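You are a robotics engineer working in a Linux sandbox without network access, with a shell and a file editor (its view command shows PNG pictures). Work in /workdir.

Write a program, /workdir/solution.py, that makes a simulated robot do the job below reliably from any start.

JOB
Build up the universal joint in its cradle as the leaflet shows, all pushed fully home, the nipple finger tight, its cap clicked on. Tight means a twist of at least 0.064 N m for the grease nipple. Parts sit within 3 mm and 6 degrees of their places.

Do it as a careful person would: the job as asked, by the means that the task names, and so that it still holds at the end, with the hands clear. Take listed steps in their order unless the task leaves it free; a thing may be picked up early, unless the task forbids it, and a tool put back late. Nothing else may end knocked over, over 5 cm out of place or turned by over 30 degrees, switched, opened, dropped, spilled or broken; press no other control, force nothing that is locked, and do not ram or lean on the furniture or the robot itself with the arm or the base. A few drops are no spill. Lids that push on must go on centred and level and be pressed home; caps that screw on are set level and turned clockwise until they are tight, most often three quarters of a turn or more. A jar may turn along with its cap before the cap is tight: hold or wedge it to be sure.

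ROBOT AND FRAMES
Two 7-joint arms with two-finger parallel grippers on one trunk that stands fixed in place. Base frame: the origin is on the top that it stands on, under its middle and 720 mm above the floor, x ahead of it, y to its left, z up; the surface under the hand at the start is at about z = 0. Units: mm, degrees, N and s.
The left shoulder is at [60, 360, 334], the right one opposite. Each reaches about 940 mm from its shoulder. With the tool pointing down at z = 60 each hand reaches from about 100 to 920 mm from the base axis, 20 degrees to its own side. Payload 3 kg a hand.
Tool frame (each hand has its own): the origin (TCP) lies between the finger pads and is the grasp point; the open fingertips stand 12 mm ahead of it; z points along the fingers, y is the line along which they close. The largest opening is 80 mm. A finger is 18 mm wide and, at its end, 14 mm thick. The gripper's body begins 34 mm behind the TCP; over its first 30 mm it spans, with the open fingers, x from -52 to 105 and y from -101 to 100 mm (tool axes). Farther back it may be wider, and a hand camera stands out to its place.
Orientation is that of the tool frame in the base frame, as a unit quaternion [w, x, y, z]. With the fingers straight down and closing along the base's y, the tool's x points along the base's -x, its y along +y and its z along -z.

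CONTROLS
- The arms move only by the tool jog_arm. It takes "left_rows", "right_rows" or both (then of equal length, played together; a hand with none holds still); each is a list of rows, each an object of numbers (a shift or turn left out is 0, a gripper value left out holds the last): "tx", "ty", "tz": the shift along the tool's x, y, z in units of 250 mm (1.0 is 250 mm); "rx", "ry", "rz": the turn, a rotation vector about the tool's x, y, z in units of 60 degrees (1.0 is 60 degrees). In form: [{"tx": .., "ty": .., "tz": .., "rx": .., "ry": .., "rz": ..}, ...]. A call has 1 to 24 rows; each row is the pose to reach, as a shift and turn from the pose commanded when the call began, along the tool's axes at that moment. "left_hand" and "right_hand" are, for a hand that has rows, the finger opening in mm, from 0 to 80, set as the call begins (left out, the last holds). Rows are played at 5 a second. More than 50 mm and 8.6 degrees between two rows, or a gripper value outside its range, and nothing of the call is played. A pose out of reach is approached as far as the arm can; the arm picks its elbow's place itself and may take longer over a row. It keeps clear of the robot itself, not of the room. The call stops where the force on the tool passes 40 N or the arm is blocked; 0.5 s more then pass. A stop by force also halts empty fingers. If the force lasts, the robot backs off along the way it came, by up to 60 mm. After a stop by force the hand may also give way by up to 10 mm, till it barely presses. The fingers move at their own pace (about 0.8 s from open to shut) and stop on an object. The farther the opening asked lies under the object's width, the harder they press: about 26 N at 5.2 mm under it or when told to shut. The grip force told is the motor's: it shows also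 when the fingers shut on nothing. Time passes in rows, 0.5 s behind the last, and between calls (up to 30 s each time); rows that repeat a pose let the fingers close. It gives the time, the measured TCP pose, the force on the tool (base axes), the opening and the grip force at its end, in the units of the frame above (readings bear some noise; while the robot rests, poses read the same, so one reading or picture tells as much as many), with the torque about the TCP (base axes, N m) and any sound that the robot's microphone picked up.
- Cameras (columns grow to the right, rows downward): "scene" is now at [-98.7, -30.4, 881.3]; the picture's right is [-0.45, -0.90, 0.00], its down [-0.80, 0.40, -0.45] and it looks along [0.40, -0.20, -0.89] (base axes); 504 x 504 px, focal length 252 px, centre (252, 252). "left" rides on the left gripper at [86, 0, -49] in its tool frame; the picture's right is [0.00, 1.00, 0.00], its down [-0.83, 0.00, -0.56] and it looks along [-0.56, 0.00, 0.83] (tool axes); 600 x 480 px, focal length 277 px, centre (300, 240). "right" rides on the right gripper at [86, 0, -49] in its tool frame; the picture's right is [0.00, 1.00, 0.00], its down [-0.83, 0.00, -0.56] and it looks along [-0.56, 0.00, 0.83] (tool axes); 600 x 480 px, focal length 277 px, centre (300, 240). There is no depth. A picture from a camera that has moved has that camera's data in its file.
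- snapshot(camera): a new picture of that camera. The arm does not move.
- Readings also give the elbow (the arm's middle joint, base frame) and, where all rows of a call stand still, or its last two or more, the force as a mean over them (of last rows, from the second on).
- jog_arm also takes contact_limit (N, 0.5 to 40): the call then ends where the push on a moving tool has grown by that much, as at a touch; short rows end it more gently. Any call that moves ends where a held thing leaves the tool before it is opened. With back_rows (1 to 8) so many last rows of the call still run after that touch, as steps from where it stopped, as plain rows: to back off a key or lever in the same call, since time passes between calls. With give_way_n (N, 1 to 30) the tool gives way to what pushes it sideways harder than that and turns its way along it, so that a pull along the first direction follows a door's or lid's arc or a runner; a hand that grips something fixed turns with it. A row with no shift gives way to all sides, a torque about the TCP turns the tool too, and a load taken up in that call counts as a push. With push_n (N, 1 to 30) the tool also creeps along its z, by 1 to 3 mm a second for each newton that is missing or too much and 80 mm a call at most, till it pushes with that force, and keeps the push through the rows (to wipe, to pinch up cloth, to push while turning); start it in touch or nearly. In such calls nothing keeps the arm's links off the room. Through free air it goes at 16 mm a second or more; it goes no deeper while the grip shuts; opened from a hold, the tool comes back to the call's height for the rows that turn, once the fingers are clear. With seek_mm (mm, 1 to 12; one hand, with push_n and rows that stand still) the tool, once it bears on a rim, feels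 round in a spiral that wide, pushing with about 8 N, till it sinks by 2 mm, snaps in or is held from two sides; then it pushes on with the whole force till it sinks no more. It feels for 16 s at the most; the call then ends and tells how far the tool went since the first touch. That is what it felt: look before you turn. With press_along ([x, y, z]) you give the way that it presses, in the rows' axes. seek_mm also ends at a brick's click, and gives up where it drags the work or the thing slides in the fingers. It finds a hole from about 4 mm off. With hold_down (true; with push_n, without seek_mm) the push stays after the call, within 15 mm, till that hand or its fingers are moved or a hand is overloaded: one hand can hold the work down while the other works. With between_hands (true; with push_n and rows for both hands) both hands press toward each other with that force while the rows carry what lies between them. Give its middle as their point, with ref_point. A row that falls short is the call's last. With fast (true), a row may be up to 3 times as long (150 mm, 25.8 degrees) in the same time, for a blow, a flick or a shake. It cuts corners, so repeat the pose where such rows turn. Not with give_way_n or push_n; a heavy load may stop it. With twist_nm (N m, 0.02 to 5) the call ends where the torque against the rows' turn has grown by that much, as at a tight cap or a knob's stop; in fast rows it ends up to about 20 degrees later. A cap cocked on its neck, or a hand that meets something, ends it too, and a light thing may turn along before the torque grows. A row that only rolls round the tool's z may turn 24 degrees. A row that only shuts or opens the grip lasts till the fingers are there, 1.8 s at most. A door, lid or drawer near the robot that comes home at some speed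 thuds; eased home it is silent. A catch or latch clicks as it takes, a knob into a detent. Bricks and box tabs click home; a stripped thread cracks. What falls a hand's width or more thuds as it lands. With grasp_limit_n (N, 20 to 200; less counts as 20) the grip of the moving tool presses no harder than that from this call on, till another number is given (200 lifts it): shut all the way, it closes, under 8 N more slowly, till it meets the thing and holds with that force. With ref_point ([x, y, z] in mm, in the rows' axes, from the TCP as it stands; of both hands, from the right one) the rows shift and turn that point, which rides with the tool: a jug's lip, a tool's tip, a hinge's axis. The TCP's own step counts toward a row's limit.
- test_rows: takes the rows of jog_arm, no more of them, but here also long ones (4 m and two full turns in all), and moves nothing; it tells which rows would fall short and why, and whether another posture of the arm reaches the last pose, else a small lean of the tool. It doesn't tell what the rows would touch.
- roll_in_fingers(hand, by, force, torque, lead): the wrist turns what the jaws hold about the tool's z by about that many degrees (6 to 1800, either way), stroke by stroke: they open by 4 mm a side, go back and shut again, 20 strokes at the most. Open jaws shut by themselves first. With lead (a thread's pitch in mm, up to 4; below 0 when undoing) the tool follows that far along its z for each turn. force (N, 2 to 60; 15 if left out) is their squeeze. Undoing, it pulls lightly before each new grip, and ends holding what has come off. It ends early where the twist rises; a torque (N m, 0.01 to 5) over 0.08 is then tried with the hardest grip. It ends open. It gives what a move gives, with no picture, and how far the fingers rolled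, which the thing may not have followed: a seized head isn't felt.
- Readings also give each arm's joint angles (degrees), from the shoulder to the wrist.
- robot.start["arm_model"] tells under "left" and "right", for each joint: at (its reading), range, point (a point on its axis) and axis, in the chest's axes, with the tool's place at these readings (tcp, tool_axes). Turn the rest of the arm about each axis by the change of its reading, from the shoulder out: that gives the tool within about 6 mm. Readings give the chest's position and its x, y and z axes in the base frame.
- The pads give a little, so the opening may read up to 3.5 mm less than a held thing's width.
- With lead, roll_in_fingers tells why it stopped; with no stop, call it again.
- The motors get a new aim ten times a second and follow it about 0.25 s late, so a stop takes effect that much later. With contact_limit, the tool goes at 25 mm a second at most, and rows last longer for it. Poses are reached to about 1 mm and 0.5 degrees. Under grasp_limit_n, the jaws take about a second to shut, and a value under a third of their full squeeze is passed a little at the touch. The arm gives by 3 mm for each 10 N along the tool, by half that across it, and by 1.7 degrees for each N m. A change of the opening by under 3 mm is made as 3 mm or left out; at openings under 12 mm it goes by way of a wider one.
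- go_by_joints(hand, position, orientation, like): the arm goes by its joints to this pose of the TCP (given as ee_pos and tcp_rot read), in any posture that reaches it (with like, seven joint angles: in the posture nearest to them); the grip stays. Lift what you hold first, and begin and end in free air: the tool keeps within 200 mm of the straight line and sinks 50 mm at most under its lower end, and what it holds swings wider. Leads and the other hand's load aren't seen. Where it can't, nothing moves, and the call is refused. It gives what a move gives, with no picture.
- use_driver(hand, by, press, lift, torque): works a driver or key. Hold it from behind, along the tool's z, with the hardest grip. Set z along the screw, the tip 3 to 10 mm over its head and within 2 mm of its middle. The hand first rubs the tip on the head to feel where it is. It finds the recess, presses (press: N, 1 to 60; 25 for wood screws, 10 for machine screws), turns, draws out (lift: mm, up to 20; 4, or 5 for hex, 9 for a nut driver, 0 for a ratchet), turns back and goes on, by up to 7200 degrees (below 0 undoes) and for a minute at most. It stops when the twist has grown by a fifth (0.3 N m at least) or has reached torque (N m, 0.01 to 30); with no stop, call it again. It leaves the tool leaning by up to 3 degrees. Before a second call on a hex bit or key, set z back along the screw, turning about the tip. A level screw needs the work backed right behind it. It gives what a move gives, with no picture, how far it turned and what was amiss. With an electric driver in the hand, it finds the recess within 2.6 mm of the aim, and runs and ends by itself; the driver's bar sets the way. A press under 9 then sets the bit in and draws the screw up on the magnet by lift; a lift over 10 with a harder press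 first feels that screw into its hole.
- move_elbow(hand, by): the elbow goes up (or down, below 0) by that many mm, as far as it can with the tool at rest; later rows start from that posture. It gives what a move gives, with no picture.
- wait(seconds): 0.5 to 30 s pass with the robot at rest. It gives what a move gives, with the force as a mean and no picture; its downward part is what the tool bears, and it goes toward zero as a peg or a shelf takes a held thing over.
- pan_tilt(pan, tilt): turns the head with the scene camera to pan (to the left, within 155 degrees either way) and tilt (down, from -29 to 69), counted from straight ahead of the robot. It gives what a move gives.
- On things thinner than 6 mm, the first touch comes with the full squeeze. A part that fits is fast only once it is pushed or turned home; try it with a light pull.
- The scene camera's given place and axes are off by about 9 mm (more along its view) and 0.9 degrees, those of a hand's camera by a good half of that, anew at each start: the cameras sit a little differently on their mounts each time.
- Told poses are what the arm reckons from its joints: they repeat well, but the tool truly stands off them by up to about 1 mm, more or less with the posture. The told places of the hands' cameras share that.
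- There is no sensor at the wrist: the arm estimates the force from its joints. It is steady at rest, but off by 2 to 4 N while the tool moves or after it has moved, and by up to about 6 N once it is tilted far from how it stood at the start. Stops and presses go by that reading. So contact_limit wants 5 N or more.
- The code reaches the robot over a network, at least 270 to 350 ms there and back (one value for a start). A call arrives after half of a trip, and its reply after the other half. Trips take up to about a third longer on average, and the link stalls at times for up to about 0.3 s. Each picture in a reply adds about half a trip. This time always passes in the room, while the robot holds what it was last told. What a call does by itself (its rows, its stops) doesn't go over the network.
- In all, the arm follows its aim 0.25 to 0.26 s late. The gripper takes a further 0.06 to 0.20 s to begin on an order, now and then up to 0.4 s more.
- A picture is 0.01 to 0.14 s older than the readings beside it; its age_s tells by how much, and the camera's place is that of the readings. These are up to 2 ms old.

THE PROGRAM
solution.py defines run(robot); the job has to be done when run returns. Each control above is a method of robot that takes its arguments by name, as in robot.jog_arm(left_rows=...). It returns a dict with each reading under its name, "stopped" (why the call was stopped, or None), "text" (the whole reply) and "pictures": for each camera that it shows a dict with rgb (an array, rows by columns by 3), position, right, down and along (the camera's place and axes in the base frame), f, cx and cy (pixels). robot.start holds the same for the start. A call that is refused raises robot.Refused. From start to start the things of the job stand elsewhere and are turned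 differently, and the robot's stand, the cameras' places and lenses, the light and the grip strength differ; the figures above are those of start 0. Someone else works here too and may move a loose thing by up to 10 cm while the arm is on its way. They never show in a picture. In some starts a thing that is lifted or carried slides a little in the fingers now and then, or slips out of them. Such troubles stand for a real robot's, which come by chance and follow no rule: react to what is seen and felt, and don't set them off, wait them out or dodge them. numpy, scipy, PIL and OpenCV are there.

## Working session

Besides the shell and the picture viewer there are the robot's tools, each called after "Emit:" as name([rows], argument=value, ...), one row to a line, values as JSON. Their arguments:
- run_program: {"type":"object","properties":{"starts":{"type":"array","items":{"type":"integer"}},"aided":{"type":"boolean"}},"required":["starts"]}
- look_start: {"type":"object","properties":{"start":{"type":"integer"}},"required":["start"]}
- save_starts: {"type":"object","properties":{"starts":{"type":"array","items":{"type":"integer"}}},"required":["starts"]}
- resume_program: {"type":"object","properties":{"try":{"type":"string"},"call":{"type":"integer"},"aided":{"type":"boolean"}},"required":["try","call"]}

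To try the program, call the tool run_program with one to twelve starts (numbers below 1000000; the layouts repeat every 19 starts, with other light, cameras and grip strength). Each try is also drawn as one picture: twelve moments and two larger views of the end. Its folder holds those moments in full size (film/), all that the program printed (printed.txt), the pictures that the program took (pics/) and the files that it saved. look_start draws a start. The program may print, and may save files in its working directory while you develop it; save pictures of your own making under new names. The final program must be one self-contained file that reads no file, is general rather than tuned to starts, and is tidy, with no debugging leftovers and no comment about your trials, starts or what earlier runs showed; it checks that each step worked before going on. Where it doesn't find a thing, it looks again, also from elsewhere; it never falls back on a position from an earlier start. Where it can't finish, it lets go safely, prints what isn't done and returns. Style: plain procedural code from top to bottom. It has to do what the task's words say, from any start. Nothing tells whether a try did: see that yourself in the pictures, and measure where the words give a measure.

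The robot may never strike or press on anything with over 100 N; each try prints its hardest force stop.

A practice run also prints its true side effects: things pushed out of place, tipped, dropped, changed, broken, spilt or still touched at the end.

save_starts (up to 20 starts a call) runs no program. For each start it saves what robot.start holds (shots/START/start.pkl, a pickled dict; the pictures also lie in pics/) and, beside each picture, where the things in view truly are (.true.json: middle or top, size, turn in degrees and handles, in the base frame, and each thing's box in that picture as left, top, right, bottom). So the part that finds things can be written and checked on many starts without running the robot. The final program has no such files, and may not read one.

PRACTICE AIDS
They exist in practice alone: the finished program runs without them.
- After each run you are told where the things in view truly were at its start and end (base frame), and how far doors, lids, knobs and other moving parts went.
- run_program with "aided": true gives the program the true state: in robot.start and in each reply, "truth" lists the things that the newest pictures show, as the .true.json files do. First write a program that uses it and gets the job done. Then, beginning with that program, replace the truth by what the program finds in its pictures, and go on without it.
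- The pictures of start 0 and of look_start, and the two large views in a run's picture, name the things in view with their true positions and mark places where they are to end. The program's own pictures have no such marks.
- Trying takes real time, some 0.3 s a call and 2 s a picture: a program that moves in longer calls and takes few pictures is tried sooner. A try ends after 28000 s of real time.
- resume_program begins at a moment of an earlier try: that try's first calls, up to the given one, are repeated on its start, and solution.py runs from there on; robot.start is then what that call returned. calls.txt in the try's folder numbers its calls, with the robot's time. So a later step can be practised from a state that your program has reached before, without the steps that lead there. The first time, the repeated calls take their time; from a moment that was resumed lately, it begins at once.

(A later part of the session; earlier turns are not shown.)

```bash
cd /workdir; awk '/^STEP cup/{p=1} /^STEP nipple/{p=0} p' runs/042_start3003/log.txt | grep -av "goq\|cross v\|seated v.* seal" | sed 's/J \[[^]]*\]//' | cut -c1-200 | tail -n +30
```

```text
   taken to 55.13 
   jog r 911.7 [346.9, -156.0, 155.6] e [-0.4, 0.1, 0.1, 0.2] F [-0.9, -0.6, -0.1] op 47.5 0.1    
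   seated v97 cup [0. 1. 0.] 54.8 tilt 0.2      support 0.82 contrast 0.82
STEP cup [1. 0. 0.] None kit 911.7 calls 428
   plan [1. 0. 0.] 35 1.02 1.02
   begin right merit 1.02 at [ 349.8 -384.7   40.8] z [-0.5   0.   -0.87] x [-0.87  0.    0.5 ]
   resting v98 cup [ 348.77 -384.58   34.87] [-1.05  0.11 -0.19] [ 1.    0.02 -0.  ]      support 0.72 contrast 0.72
   jog r 924.1 [348.3, -384.2, 40.3] e [-0.5, 0.4, -0.3, 0.2] F [-0.9, -0.8, 1.1] op 50.6 0.1    
   jog r 925.8 [348.5, -384.2, 40.4] e [-0.3, 0.4, -0.2, 0.2] F [-0.9, -0.4, 1.3] op 37.4 41.8    
   jog r 927.9 [376.0, -383.5, 107.9] e [-0.4, 0.6, -0.2, 0.2] F [0.9, -0.6, -0.9] op 37.4 42.1    
STEP cup [1. 0. 0.] [1. 0. 0.] right 927.9 calls 435
   begin right merit 0.77 at [ 412.  -237.    99.8] z [-0.5   0.   -0.87] x [-0.87  0.01  0.5 ]
   held v99 cup [-1.92 -0.03  0.6 ] [-0.1  0.4  0.2]  0.89
   jog r 935.6 [410.6, -236.7, 101.4] e [0.3, 0.1, 0.0, 0.3] F [-0.8, -2.2, -0.5] op 37.4 42.0    
   held v100 cup [-0.23 -0.    0.14] [-0.  0.  0.]  0.87
   jog r 943.2 [383.8, -236.8, 101.7] e [2.6, -0.3, 0.7, 0.3] F [3.5, -0.3, -1.9] op 37.4 42.1    
   taken to 55.67 
   jog r 946.6 [411.2, -236.5, 153.1] e [0.3, -0.0, 0.0, 0.3] F [0.0, -0.5, 2.0] op 47.5 0.2    
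   seated v101 cup [1. 0. 0.] 54.79 tilt 1.0      support 0.88 contrast 0.88
STEP cup [-0. -1. -0.] None kit 946.6 calls 443
   plan [-0. -1. -0.] 90 0.81 0.81
   begin right merit 0.80 at [ 348.7 -464.4   40.8] z [-0.5   0.   -0.87] x [-0.87  0.    0.5 ]
   resting v102 cup [ 348.65 -464.66   35.15] [-0.07 -0.25  0.04] [1.   0.02 0.  ]      support 0.73 contrast 0.73
   jog r 958.6 [349.1, -465.4, 41.1] e [0.5, -0.7, 0.3, 0.4] F [-0.8, -1.4, 2.2] op 50.6 0.0    
   jog r 960.2 [349.0, -465.1, 41.0] e [0.4, -0.4, 0.2, 0.3] F [-0.6, -0.1, 2.3] op 37.4 41.8    
   jog r 962.4 [375.7, -463.8, 108.5] e [-0.3, 0.4, -0.0, 0.4] F [-0.2, -1.5, 0.9] op 37.4 41.3    
STEP cup [-0. -1. -0.] [-0. -1. -0.] right 962.4 calls 450
   begin right merit 0.61 at [ 332.4 -318.4   98.5] z [-0.61  0.51 -0.61] x [0.37 0.86 0.36]
   held v103 cup [-2.41 -0.05  0.41] [ 0.1  0.9 -0.1]  0.82
   jog r 970.5 [335.4, -316.9, 99.4] e [-0.3, -0.4, 0.2, 0.2] F [-1.3, -0.4, 0.9] op 37.4 41.4    
   held v104 cup [-0.43 -0.01  0.31] [-0.   0.1  0. ]  0.84
   jog r 978.5 [335.5, -289.4, 99.2] e [0.3, -2.3, 0.1, 0.2] F [-0.8, -3.1, 0.8] op 37.4 41.6    stopped in row 22 (right hand): the force on the tool changed by as mu
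   taken to 55.33 
   jog r 981.4 [371.7, -318.7, 136.8] e [-0.4, 0.5, 0.6, 0.0] F [0.2, -2.2, 3.3] op 47.5 0.0    
   seated v105 cup [-0. -1. -0.] 54.61 tilt 0.4      support 0.88 contrast 0.88
   begin right merit 0.94 at [ 389.4 -267.3  191.5] z [-0.48  0.28 -0.83] x [-0.72  0.41  0.56]
   seated v106 cup [-1. -0. -0.] 54.87 tilt 0.3      support 0.81 contrast 0.81
   seated v106 cup [-0. -1. -0.] 54.86 tilt 0.4      support 0.86 contrast 0.86
   seated v106 cup [1. 0. 0.] 54.89 tilt 0.5      support 0.97 contrast 0.97
   seated v106 cup [0. 1. 0.] 55.03 tilt 0.4      support 0.91 contrast 0.91
STEP cup [-1. -0. -0.] [-1. -0. -0.] None 1135.4 calls 494
   begin left merit 0.94 at [ 271.7 -202.4  295.6] z [ 0.48 -0.28 -0.83] x [ 0.72 -0.41  0.56]
   kit [ 330.46 -237.15   95.04] [-0.03  0.02  0.08] [0.96]
   begin left merit 0.96 at [ 300.8 -184.9  185.6] z [ 0.28 -0.48 -0.83] x [ 0.41 -0.72  0.56]
   jog l 1155.2 [300.4, -185.1, 185.4] e [-0.4, -0.2, -0.2, 0.2] F [-1.0, -1.2, 1.0] op 79.7 0.0    
   seated v116 cup [-1. -0. -0.] 54.42 tilt 0.5      support 0.80 contrast 0.80
STEP cup [-1. -0. -0.] [-1. -0. -0.] cross 1155.2 calls 501
   begin left merit 0.97 at [ 247.4 -235.1   97.8] z [ 0. -0. -1.] x [ 1.   -0.02  0.  ]
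   jog l 1165.5 [247.2, -235.0, 97.7] e [0.0, -0.1, 0.1, 0.3] F [1.3, 0.2, 1.2] op 20.0 0.0    
   jog l 1167.9 [251.8, -235.0, 97.4] e [-2.6, 0.1, -0.1, 0.3] F [-5.2, -0.8, 0.5] op 20.0 0.2    
   pushed to 55.78 [-5.2 -0.8  0.5]
   jog l 1170.3 [247.8, -234.3, 157.8] e [-0.2, 0.6, 0.2, 0.3] F [-0.3, -0.7, 0.2] op 20.0 0.0    
   seated v118 cup [-1. -0. -0.] 54.73 tilt 0.6      support 0.67 contrast 0.67
   begin left merit 0.91 at [ 279.2 -206.5  185.1] z [ 0.48 -0.28 -0.83] x [ 0.72 -0.41  0.56]
   seated v119 cup [-1. -0. -0.] 54.7 tilt 0.8      support 0.58 contrast 0.58
   seated v119 cup [-0. -1. -0.] 54.87 tilt 0.5      support 0.78 contrast 0.78
   seated v119 cup [1. 0. 0.] 55.17 tilt 0.5      support 0.83 contrast 0.83
   seated v119 cup [0. 1. 0.] 55.14 tilt 0.2      support 0.73 contrast 0.73
STEP cup [-1. -0. -0.] [-1. -0. -0.] None 1175.0 calls 512
   begin left merit 0.94 at [ 271.9 -202.3  295.6] z [ 0.48 -0.28 -0.83] x [ 0.72 -0.41  0.56]
   kit [ 330.97 -236.68   95.09] [-0.02  0.02 -0.16] [0.94]
   begin left merit 0.96 at [ 301.2 -184.7  185.6] z [ 0.28 -0.48 -0.83] x [ 0.41 -0.72  0.56]
   jog l 1194.1 [301.2, -184.2, 185.2] e [0.0, 0.5, -0.4, 0.2] F [0.3, -1.1, 1.9] op 79.6 0.0    
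   seated v121 cup [-1. -0. -0.] 54.34 tilt 1.0      support 0.75 contrast 0.75
STEP cup [-1. -0. -0.] [-1. -0. -0.] cross 1194.1 calls 519
   begin left merit 0.97 at [ 247.3 -235.    97.8] z [-0. -0. -1.] x [ 1.   -0.02 -0.  ]
   jog l 1204.1 [247.4, -235.4, 97.8] e [-0.0, -0.3, 0.2, 0.4] F [0.0, 0.4, 0.1] op 20.3 0.0    
   jog l 1206.5 [252.2, -235.0, 97.4] e [-2.4, 0.3, -0.2, 0.3] F [-6.8, 0.4, 0.6] op 20.3 0.2    
   pushed to 55.56 [-6.8  0.4  0.6]
   jog l 1208.9 [248.5, -235.0, 157.1] e [0.1, 0.1, -0.5, 0.1] F [-0.3, 0.2, -0.5] op 20.3 0.0    
   seated v123 cup [-1. -0. -0.] 54.76 tilt 0.7      support 0.73 contrast 0.73
   begin left merit 0.91 at [ 279.7 -206.3  185.3] z [ 0.48 -0.28 -0.83] x [ 0.72 -0.41  0.56]
   seated v124 cup [-1. -0. -0.] 54.82 tilt 0.6      support 0.63 contrast 0.63
   seated v124 cup [-0. -1. -0.] 55.04 tilt 0.3      support 0.78 contrast 0.78
   seated v124 cup [1. 0. 0.] 55.28 tilt 0.3      support 0.85 contrast 0.85
   seated v124 cup [0. 1. 0.] 55.23 tilt 0.2      support 0.76 contrast 0.76
STEP cap [0. 0. 1.] None None 1213.6 calls 530
   begin left merit 0.94 at [ 272.5 -202.3  295.3] z [ 0.48 -0.28 -0.83] x [ 0.72 -0.41  0.56]
   kit [ 331.54 -237.89   95.12] [-0.02  0.01 -0.19] []
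   begin left merit 0.94 at [ 387.2 -357.3  117.4] z [ 0.28 -0.48 -0.83] x [ 0.41 -0.72  0.56]
   jog l 1233.1 [387.2, -356.9, 117.3] e [-0.0, 0.4, -0.1, 0.2] F [-1.1, 0.3, 1.4] op 79.9 0.1    
   jog l 1235.8 [493.0, -358.9, 117.3] e [-0.5, 0.1, -0.1, 0.2] F [1.3, 0.0, 1.3] op 79.9 0.1    
   jog l 1238.4 [481.0, -253.2, 117.1] e [-0.1, 0.2, -0.3, 0.2] F [-0.9, -0.3, 1.4] op 79.9 0.1    
   examined [ 463. -356.   26.] [126, 127, 128] None [('dust cap', [462.0, -355.0, 22.0], -31.0, 0)]
   loose cap 0.79 [0.79, 0.79, 0.66] [ 462.4 -355.5   23.1] [0. 0. 1.] [0.61 0.69 0.78] [0.97 0.84 0.89]
STEP cap [0. 0. 1.] None kit 1238.4 calls 542
   plan [0. 0. 1.] 161 1.08 1.08
   begin left merit 1.00 at [ 460.8 -349.7   32.6] z [ 0.11 -0.41 -0.91] x [ 0.23 -0.88  0.42]
   resting v129 cap [ 462.2  -355.83   23.15] [-0.17 -0.35  0.03] [-0. -0.  1.]      support 0.77 contrast 0.83
   jog l 1254.1 [460.8, -349.5, 33.0] e [0.2, 0.6, 0.3, 0.2] F [1.8, -0.1, 3.2] op 26.5 0.1    
   jog l 1255.8 [460.9, -349.5, 32.9] e [0.3, 0.6, 0.2, 0.2] F [1.7, -0.1, 3.2] op 12.8 41.7    
   jog l 1257.8 [454.8, -327.5, 102.2] e [0.5, 0.3, -0.3, 0.2] F [0.6, 0.1, -0.4] op 12.8 41.8    
STEP cap [0. 0. 1.] [0. 0. 1.] left 1257.8 calls 549
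   begin left merit 0.78 at [ 329.3 -229.5  150.8] z [ 0.1  -0.41 -0.91] x [ 0.22 -0.88  0.42]
   held v130 cap [-0.01  0.05  0.3 ] [-0.  -0.1 -0. ]  0.63
   jog l 1266.0 [329.0, -230.0, 150.6] e [0.3, 0.3, -0.3, 0.1] F [1.5, 0.5, 2.0] op 12.8 42.5    
   jog l 1272.7 [328.6, -230.4, 137.9] e [-0.1, -0.1, 6.2, 0.3] F [0.9, 3.7, 14.8] op 12.8 41.7   {'heard': 'snap'} 
   taken to 34.24 snap
   jog l 1275.9 [322.3, -205.2, 185.9] e [-0.4, 0.4, -0.1, 0.2] F [0.4, -2.0, 0.9] op 23.8 0.0    
   seated v132 cap [0. 0. 1.] 35.75 tilt 0.0      support 0.73 contrast 0.99
STEP cap [0. 0. 1.] [0. 0. 1.] cross 1275.9 calls 558
   begin left merit 0.88 at [ 330.5 -236.8  154.6] z [-0.  0. -1.] x [ 0.49 -0.87 -0.  ]
   jog l 1285.7 [330.9, -236.8, 154.9] e [0.1, -0.1, 0.1, 0.1] F [0.4, -0.3, 1.8] op 0.0 32.8    
   jog l 1289.8 [331.2, -237.1, 146.1] e [0.4, -0.4, 7.0, 0.1] F [-2.7, 6.4, 13.6] op 0.0 32.6    
   pushed to 33.02 [-2.7  6.4 13.6]
   jog l 1292.4 [331.3, -236.3, 210.1] e [0.4, 0.5, -0.0, 0.1] F [0.4, 1.2, -0.3] op 0.0 32.6    
   seated v134 cap [0. 0. 1.] 34.22 tilt 0.6      support 0.67 contrast 0.86
   begin left merit 0.96 at [ 301.9 -185.7  185.4] z [ 0.28 -0.48 -0.83] x [ 0.41 -0.72  0.56]
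   seated v135 cup [-1. -0. -0.] 54.6 tilt 0.8      support 0.84 contrast 0.84
   seated v135 cup [-0. -1. -0.] 55.07 tilt 0.4      support 0.93 contrast 0.93
   seated v135 cup [1. 0. 0.] 55.3 tilt 0.5      support 0.87 contrast 0.87
   seated v135 cup [0. 1. 0.] 55.23 tilt 0.4      support 0.75 contrast 0.75
The universal joint is built up.
END 1309.7 calls 573
```

```bash
cd /workdir; ls; ls src dev; wc -l src/*; cat dev/build.sh; cat dev/ed.py
```

```text
__pycache__
a.png
dev
m1.png
m2.png
marks.pkl
pics
runs
shots
solution.py
src
start0
dev:
alt.py
altA.py
altB.py
altC.py
altD.py
altE.py
altF.py
ba.py
build.sh
cal_left0.pkl
cmp.sh
dv.py
e.py
e1.py
ed.py
edge.py
embed.py
ex.pkl
exp.sh
fake.py
geo2.py
geo_cross.py
geo_fing.py
ik.py
kin.py
layouts.py
lg.sh
lib0.py
lib1.py
misses.py
mock.py
mock_all.sh
mont.py
mount0.pkl
show.py
sl.sh
src_v1
src_v2
src_v3
src_v4
src_v5
src_v6
t.py
t_c2.py
t_c3.py
t_cal.py
t_cap.py
t_cap2.py
t_cap3.py
t_cap4.py
t_col.py
t_col2.py
t_cover.py
t_cups.py
t_dbg.py
t_drag.py
t_ex.py
t_fing.py
t_held.py
t_kit.py
t_lens.py
t_loose.py
t_map.py
t_models.py
t_models2.py
t_models3.py
t_models4.py
t_mouth.py
t_neg.py
t_paint.py
t_poke.py
t_probe.py
t_rest.py
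t_seal.py
t_share.py
t_slot.py
t_spot.py
t_spot2.py
t_spot3.py
t_spotcup.py
t_steel.py
t_wb.py
x.py
x_drop.py
x_probe.py
x_probe2.py
x_rand.py
x_run_rand.py
x_short.py
x_tol.py

src:
10_geometry.py
20_arm.py
30_room.py
40_motion.py
50_vision.py
55_models.py
60_finding.py
65_measuring.py
67_searching.py
70_grips.py
80_steps.py
90_run.py
dev_helpers.py
    75 src/10_geometry.py
   127 src/20_arm.py
   188 src/30_room.py
   258 src/40_motion.py
   228 src/50_vision.py
   108 src/55_models.py
   115 src/60_finding.py
   121 src/65_measuring.py
   138 src/67_searching.py
   307 src/70_grips.py
   340 src/80_steps.py
    69 src/90_run.py
    45 src/dev_helpers.py
  2119 total
#!/bin/bash
# dev/build.sh [final] [extra.py]
cd /workdir
if [ "$1" = final ]; then
  cat src/[0-9]*.py | grep -v '# DEV$' | python3 -c "
import sys,re
s=sys.stdin.read()
s=re.sub(r'\n{4,}','\n\n\n',s).rstrip('\n')+'\n'
open('solution.py','w').write(s)"
else
  cat src/[0-8]*.py src/dev_helpers.py src/9*.py $1 > solution.py
fi
python3 -m py_compile solution.py
def rep(f,*pairs):
    p='/workdir/src/'+f+('' if f.endswith('.py') else '.py'); s=open(p).read()
    for a,b in zip(pairs[::2],pairs[1::2]):
        assert s.count(a)==1,(f,s.count(a),a)
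        s=s.replace(a,b)
    open(p,'w').write(s)
def cut(f,start,end,new):
    p='/workdir/src/'+f+('' if f.endswith('.py') else '.py'); s=open(p).read()
    assert s.count(start)==1,(f,s.count(start),start)
    i=s.index(start); j=s.index(end,i+1) if end else len(s)
    open(p,'w').write(s[:i]+new+s[j:])
```

```bash
cd /workdir; cat src/80_steps* src/90_run*
```

```text
# ---------------------------------------------------------------- the steps

def withdraw(robot, hand, opening=None):
    """Backs the tool out along its fingers, first opening them if asked."""
    here = aimed_pose(hand)
    waiting = [] if opening is None else [(here, 1)] * 4
    move(robot, hand, *waiting, (backed(here, 22), 8), (backed(here, 60), 20), opening=opening)


def come_down(robot, hand, goal, opening, tolerance, short=0):
    """Lines the tool up over a goal and lowers it there. Tells whether it got there, or stopped only this far short."""
    above = backed(goal, min(30, length(goal[0] - aimed_pose(hand)[0])))
    free = move(robot, hand, (above, 5), (backed(goal, 6), 5), (goal, 2), opening=opening, contact_limit=8)
    there = settle(robot, hand, tolerance) if free else length(tool_pose(hand)[0] - goal[0]) < short
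    if not there:
        withdraw(robot, hand)
    return there


def feel_along(robot, hand, start, end):
    """Moves a held part from start to end in small circles that die away, so that it finds its way on or in."""
    offsets = circle(1, 4) @ upright(unit(end[0] - start[0])).T
    shares = np.arange(1, 25) / 24
    radii = np.interp((1 - shares) * length(end[0] - start[0]), (1.5, 3), (0, 1.5))
    poses = [shifted(start, (end[0] - start[0]) * shares[k] + offsets[k % 4] * radii[k]) for k in range(24)]
    return jog(robot, hand, poses, contact_limit=12)


def tip_height(pose, opening):
    """How far the fingertips are over the ground."""
    corners = place(pose, [(x * PAD_HALF_WIDTH, y * (opening / 2 + 14), FINGERTIP) for x in (-1, 1) for y in (-1, 1)])
    return (corners - on_ground(corners))[:, 2].min()


def drag(robot, part, options):
    """Draws a part out of a tight spot with a fingertip."""
    hand, stroke = begin_best(robot, options)
    if hand is None:
        return
    before = pose_of(part)[0]
    measure_resting(take_view(robot, hand), part)
    press = shifted(stroke[1], pose_of(part)[0] - before)
    if come_down(robot, hand, shifted(press, Z * 5), 80, 1.4):
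        move(robot, hand, (shifted(press, -Z * 12), 0.8), contact_limit=6)
        take_view(robot, hand)  # DEV
        drawn = shifted(aimed_pose(hand), stroke[2][0] - stroke[1][0])
        move(robot, hand, (drawn, 3), push_n=5, press_along=(-press[1][2]).tolist(), contact_limit=15)
        take_view(robot, hand)  # DEV
        STATE["aim"][hand] = None
        move(robot, hand, (shifted(aimed_pose(hand), Z * 8), 4))
        withdraw(robot, hand)


def pick_up(robot, part):
    """Takes a part from where it rests or hangs, in a grip that suits its next seat."""
    kind = part["kind"]
    merit, axis, options = plan_carry(part)
    print('   plan', axis, len(options), round(merit, 2), round(best_merit(options), 2))  # DEV
    drags = drag_options(part) if merit < POOR_MERIT and part["on"] == "kit" else []
    if drags and best_merit(drags) - 0.7 > merit:
        print('   drag', round(best_merit(drags), 2))  # DEV
        drag(robot, part, drags)
        note_lost(part)
        return
    hand, stroke = begin_best(robot, options)
    if hand is None:
        note_lost(part)
        return
    grip = compose(inverse(pose_of(part)), stroke[1])
    opening, _, width = openings(kind, grip)
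    if stroke_gaps(stroke, [opening], obstacles([part]))[0] <= 0:
        opening -= 6.5
    stroke = [compose(inverse(pose_of(part)), pose) for pose in stroke]
    view = take_view(robot, hand)
    if not (check_seat(view, part) if part["on"] == "cross" else measure_resting(view, part)):
        note_lost(part)
        return
    _, grasp, free, away = (compose(pose_of(part), pose) for pose in stroke)
    low = tip_height(grasp, opening) < 1.8 and not over_cross(grasp[0])
    if not come_down(robot, hand, shifted(grasp, Z * 3 * low), opening, 0.9 if is_pinch(grip) else 1.4, 2):
        note_lost(part)
        return
    if low:
        move(robot, hand, (shifted(grasp, -Z * 4), 0.6), contact_limit=6)
        note_pose(part, "kit", shifted(pose_of(part), -Z * tip_height(tool_pose(hand), opening)))
    if abs(set_fingers(robot, hand, width * squashes(kind, grip)) - width + 0.7) > 2.7:
        withdraw(robot, hand, opening)
        note_lost(part)
        return
    note_pose(part, hand, pose_of(part))
    part.update(pose=(part["pose"][0] * [1, 0, 1], part["pose"][1]), seat=axis, home=False)
    part["taken at"] = part["pose"][0]
    move(robot, hand, (free, 7), (away, 20))


def tool_for(part, pose):
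    """The tool pose, turned as little as can be, that gives a held part the middle and the axis of a pose."""
    tool = aimed_pose(part["on"])[1]
    tool = swing(tool @ part["pose"][1][:, 2], pose[1][:, 2]) @ tool
    return pose[0] - tool @ part["pose"][0], tool


def seating_pose(part, distance):
    return tool_for(part, seat(part["seat"], distance))


def slide_on(robot, part):
    """Moves a held part in along its seat. Rings, and cups that would not go on, feel their way over the end.

    The camera cannot tell how far from it a ring is, so one that would not go on is tried farther and nearer.
    """
    hand, kind = part["on"], part["kind"]
    if kind in RINGS:
        sight = unit(part["pose"][0] - STATE["mount"][hand][0])
        axis = part["pose"][1][:, 2]
        part = {**part, "pose": shifted(part["pose"], (sight - axis * (sight @ axis)) * (0, 2, -2)[part["misses"] % 3])}
    start, end = (seating_pose(part, distance) for distance in (CLEAR[kind], TAKEN_TO[kind]))
    if kind in RINGS or kind == "cup" and part["misses"]:
        near, over = (seating_pose(part, JOURNAL_END + HALF[kind] + by) for by in (0.5, -10))
        if not (move(robot, hand, (start, 2), (near, 2), contact_limit=8) and feel_along(robot, hand, near, over)):
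            return
        start = over
    step = max(0.9, length(end[0] - start[0]) / 20)
    move(robot, hand, (start, 2), (end, step), contact_limit=16 if kind == "cap" else 8)


def put_back(robot, part):
    """Sets a held part down, in a holder if it can. It may tip or roll then, so it counts as lost."""
    hand, kind, grip = part["on"], part["kind"], inverse(part["pose"])
    stroke = begin_best(robot, place_options(hand, part, None, grip))[1]
    if stroke is None:
        return
    rest = compose(shifted(stroke[1], -Z * 3), part["pose"])
    if not is_pinch(grip) and not squashes(kind, grip):
        measure_held(take_view(robot, hand), part)
    end = tool_for(part, rest)
    if come_down(robot, hand, shifted(end, Z * 14), None, 1.2) and part["on"] == hand:
        feel_along(robot, hand, aimed_pose(hand), end)
        note_lost(part)
        withdraw(robot, hand, openings(kind, grip)[1])


def holds_well(view, part, cover=()):
    """Measures a held part. Tells whether it is still gripped well enough to be fitted."""
    seen = measure_held(view, part, cover)
    return not is_pinch(inverse(part["pose"])) or seen and length(part["pose"][0] - part["taken at"]) < 4


def put_on(robot, part):
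    """Takes a held part to its seat, slides or presses it on and lets go."""
    hand, kind, grip = part["on"], part["kind"], inverse(part["pose"])
    for axis in [part["seat"]] + seats_for(part)[1:]:
        if axis is None or begin_best(robot, place_options(hand, part, axis, grip))[0] or part["on"] != hand:
            break
    part["seat"] = axis
    if axis is None or part["on"] != hand:
        return
    view = take_view(robot, hand)
    if not holds_well(view, part):
        part["seat"] = None
        return
    if not measure_cross(view):
        find_cross_again(robot, [hand])
        return
    if not come_down(robot, hand, seating_pose(part, CLEAR[kind]), None, 1.2) or part["on"] != hand:
        return
    view = take_view(robot, hand)
    measure_cross(view)
    # The cap cannot be told from the nipple right behind it, so it is not measured again here.
    well_held = kind == "cap" or holds_well(view, part, moved(cross_model() + CROSS_BODY, STATE["cross"]))
    STATE["heard"] = ""
    start = seating_pose(part, CLEAR[kind])
    if well_held:
        slide_on(robot, part)
    distance = distance_out(pose_of(part), axis)
    print('   taken to', distance.round(2), STATE["heard"])  # DEV
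    unsnapped = kind == "cap" and "snap" not in STATE["heard"] and part["misses"] % 3 < 2
    if part["on"] == hand and (distance > ENGAGED[kind] or unsnapped):
        move(robot, hand, (start, 4))
        withdraw(robot, hand)
        part["misses"] += 1
        if part["misses"] % 3 == 0 or not well_held:
            part["seat"] = None
        return
    if part["on"] == hand:
        note_pose(part, "cross", seat(axis, distance))
        part["fast"] = "snap" in STATE["heard"]
    withdraw(robot, hand, openings(kind, grip)[1])
    if part["on"] == "cross":
        check_seat(take_view(robot, hand), part)


def at_goal(part):
    return part["on"] == "cross" and np.array_equal(part["seat"], part["goal"])


def check_seat(view, part, span=5):
    """Measures how far out a part sits, and notes whether it is home. Tells whether it was seen."""
    kind = part["kind"]
    measure_cross(view)
    expected = distance_out(pose_of(part), part["seat"])
    seen = measure_seated(view, part, max(expected - span, HOME[kind] - 1.5), max(expected, HOME[kind]) + span)
    part["home"] = (seen and distance_out(pose_of(part), part["seat"]) < HOME[kind] + 1.3
                    and at_goal(part) and (part["fast"] or not part["seat"][2]))
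    if not seen:
        note_lost(part)
    return seen


def line_up_push(robot, kind, axis, outer, inner, opening, without):
    """Brings the fingers down in front of a seat. Gives the hand and its pose in the frame of the seat."""
    strokes = [stroke for push in pushes_for(kind) for stroke in seat_strokes(axis, push, outer, inner)]
    hand, stroke = begin_best(robot, [option for hand in HANDS for option in ranked(hand, strokes, [opening], without)])
    if hand is not None:
        push = compose(inverse(seat(axis, outer)), stroke[1])
        if not measure_cross(take_view(robot, hand)):
            find_cross_again(robot, HANDS)
        elif come_down(robot, hand, compose(seat(axis, outer), push), opening, 1.2):
            return hand, push
    return None, None


def push_home(robot, part):
    """Pushes a part that hangs on its seat as far as it goes."""
    kind, axis = part["kind"], part["seat"]
    outer = max(distance_out(pose_of(part), axis) + 6, 0 if axis[2] else JOURNAL_END - 4)
    hand, push = line_up_push(robot, kind, axis, outer, HOME[kind], PUSH_OPENING[kind], [part])
    if hand is None:
        return
    near, end = (compose(seat(axis, HOME[kind] + by), push) for by in (2, -7 if kind == "cap" else -2.3))
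    move(robot, hand, (near, 2), (end, 0.8), contact_limit=18 if kind == "cap" else 8)
    distance = distance_out(compose(tool_pose(hand), inverse(push)), axis)
    print('   pushed to', distance.round(2), reading(hand, "wrist_force"))  # DEV
    note_pose(part, "cross", seat(axis, distance))
    part["fast"] = True
    clear = compose(seat(axis, distance + 4), push)
    move(robot, hand, (clear, 3), (backed(clear, 22), 8), (backed(clear, 60), 20))
    check_seat(take_view(robot, hand), part)


def slide_kit(robot, axis, by):
    """Slides the kit away from the end of a journal, with open fingers that bear on the two journals across it."""
    touch = JOURNAL_RADIUS - HALF["seal"]
    for _ in range(3):
        hand, push = line_up_push(robot, "seal", axis, touch + 6, touch + 1, 76, [])
        if hand is not None:
            distance = touch + 6
            for _ in range(3):
                missing = distance + by + 2 - touch
                if missing > 2:
                    ahead = shifted(aimed_pose(hand), -STATE["cross"][1] @ axis * missing)
                    move(robot, hand, (ahead, 3), contact_limit=32)
                    distance = distance_out(compose(tool_pose(hand), inverse(push)), axis)
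            clear = compose(seat(axis, distance + 6), push)
            move(robot, hand, (clear, 3), (backed(clear, 60), 15))
            for name in ("kit", "cross"):
                STATE[name] = compose(STATE[name], (axis * (distance + 2 - touch), np.eye(3)))
            find_cross_again(robot, HANDS)
            return


def make_room(robot):
    """Slides the kit by less than 5 cm if it stands so near the base of an arm that a journal is hard to reach."""
    centre, axes = STATE["cross"]
    facing = min(JOURNALS, key=lambda axis: axes[0] @ axis)
    part = STATE["parts"][0]
    if all(best_merit(place_options(hand, part, facing, grip)) < 0.5 for hand in HANDS for grip in grips_for("seal")):
        slide_kit(robot, facing, 36)
        slide_kit(robot, max(JOURNALS, key=lambda axis: centre[1] * axes[1] @ axis), 28)


def screw_in(robot, part):
    """Turns the nipple, which stands in its hole, until it is finger tight."""
    distance, opening = distance_out(pose_of(part), Z), WIDTH["nipple"] + 13
    strokes = seat_strokes(Z, grips_for("nipple")[0], distance + 15, distance)
    strokes = [stroke[:3] + [spun(stroke[2], angle) for angle in (-50, 0, 50, 0)] + stroke[3:] for stroke in strokes]
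    hand, stroke = begin_best(robot, [option for hand in HANDS
                                      for option in ranked(hand, strokes, [opening], [part])])
    if hand is None:
        return
    grip = compose(inverse(seat(Z, distance)), stroke[2])
    if not (check_seat(take_view(robot, hand), part)
            and come_down(robot, hand, compose(pose_of(part), grip), opening, 0.8)):
        return
    take_view(robot, hand)  # DEV
    for _ in range(4):
        reply = robot.roll_in_fingers(hand=hand, by=720, force=15, torque=0.1, lead=1.5)
        note_reply(hand, reply)
        debug('roll', hand, reply)  # DEV
        if reply["stopped"]:
            break
    part["fast"] = "torque asked" in str(reply["stopped"])
    note_pose(part, "cross", seat(Z, distance_out(compose(tool_pose(hand), inverse(grip)), Z)))
    withdraw(robot, hand)
    check_seat(take_view(robot, hand), part)


def install(robot, part):
    """Brings a part home on its seat from wherever it is. Tells whether that worked."""
    STATE["tried"] = []
    for _ in range(20):
        if _ >= ROUNDS[0] or STATE["readings"]["t"] > ROUNDS[1]: return False  # DEV
        print('STEP', part["kind"], part["goal"], part["seat"], part["on"], STATE["readings"]["t"], 'calls', CALLS[0])  # DEV
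        if part["on"] is None:
            if not search_part(robot, part):
                return dev_skip(robot, part)  # DEV
                return False
        elif part["on"] in HANDS:
            (put_back if part["seat"] is None else put_on)(robot, part)
        elif not at_goal(part):
            pick_up(robot, part)
        elif part["kind"] == "nipple":
            screw_in(robot, part)
        else:
            push_home(robot, part)
        if part["home"]:
            return True
    return False


def inspect(robot):
    """Looks at the whole cross, and measures the outermost part on each journal."""
    outermost = {tuple(part["seat"]): part for part in parts_on("cross") if not part["seat"][2]}
    for view in look_from_above(robot, HANDS, [(STATE["cross"][0], 190)]):
        for part in outermost.values():
            check_seat(view, part, 25)


def finish(robot, parts):
    """Works on these parts until a look at the cross shows that they are all home. Gives one that is not, or None."""
    for _ in range(4):
        for part in parts:
            if not part["home"] and not install(robot, part):
                return part
        inspect(robot)
        if all(part["home"] for part in parts):
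            break
    return next((part for part in parts if not part["home"]), None)


# ---------------------------------------------------------------- the job

def take_stock(start):
    STATE.update(readings=start, aim={}, heard="", tried=[], parts=list_parts())
    STATE["mount"] = {"scene": (np.zeros(3), np.eye(3)), "left": NOMINAL_MOUNT, "right": NOMINAL_MOUNT}
    STATE["shoulder"], STATE["told offset"] = {}, {}
    for hand in HANDS:
        STATE["shoulder"][hand] = np.add(start["chest position"], start["arm_model"][hand]["point"][0])
        told_tool = compose(told_camera(start["pictures"][hand]), inverse(NOMINAL_MOUNT))
        STATE["told offset"][hand] = told_tool[0] - reading(hand, "ee_pos")


def note_cap(views):
    """Notes where the cap stands, if these pictures show it, so that the hands keep clear of it."""
    sightings = [found for view in views for found in spot(view, "cap", 70) if found[0] > 0.65]
    print('cap', [(round(float(score), 2), pose[0].round()) for score, pose in sightings])  # DEV
    if sightings:
        centre = max(sightings, key=lambda found: found[0])[1][0]
        note_pose(STATE["parts"][-1], "kit", (centre, np.eye(3)))


def build_joint(robot):
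    """Does the steps of the leaflet in their order. Gives what went wrong, or None."""
    overviews = find_kit(robot)
    if not overviews:
        return "the kit was not found"
    measure_kit(overviews)
    note_cap(overviews)
    make_room(robot)
    due = []
    for kind in HOME:
        parts = [part for part in STATE["parts"] if part["kind"] == kind]
        for part, axis in zip(share_out(parts), JOURNALS) if len(parts) > 1 else [(parts[0], Z)]:
            part["goal"] = axis
            due.append(part)
        if kind == "cap":
            note_lost(parts[0])  # It stands loose, so it is looked for anew.
        due = dev_filter(due)  # DEV
        failed = finish(robot, due)
        if failed:
            return f"a {failed['kind']} could not be fitted"
    return None


def clear_hands(robot):
    """Sets down whatever is still held, and takes both arms out of the way."""
    for _ in range(3):
        for part in parts_on(*HANDS):
            put_back(robot, part)
    for hand in HANDS:
        park(robot, hand)


def run(robot):
    robot = Counted(robot); to_log()  # DEV
    take_stock(robot.start)
    try:
        trouble = build_joint(robot)
    except robot.Refused as refusal:
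        trouble = f"a move was refused ({refusal})"
    clear_hands(robot)
    if trouble:
        undone = ", ".join(part["kind"] for part in STATE["parts"] if not part["home"])
        print(f"Not finished: {trouble}. Still to be fitted: {undone}.")
    else:
        print("The universal joint is built up.")
    print('END', STATE["readings"]["t"], 'calls', CALLS[0])  # DEV
```

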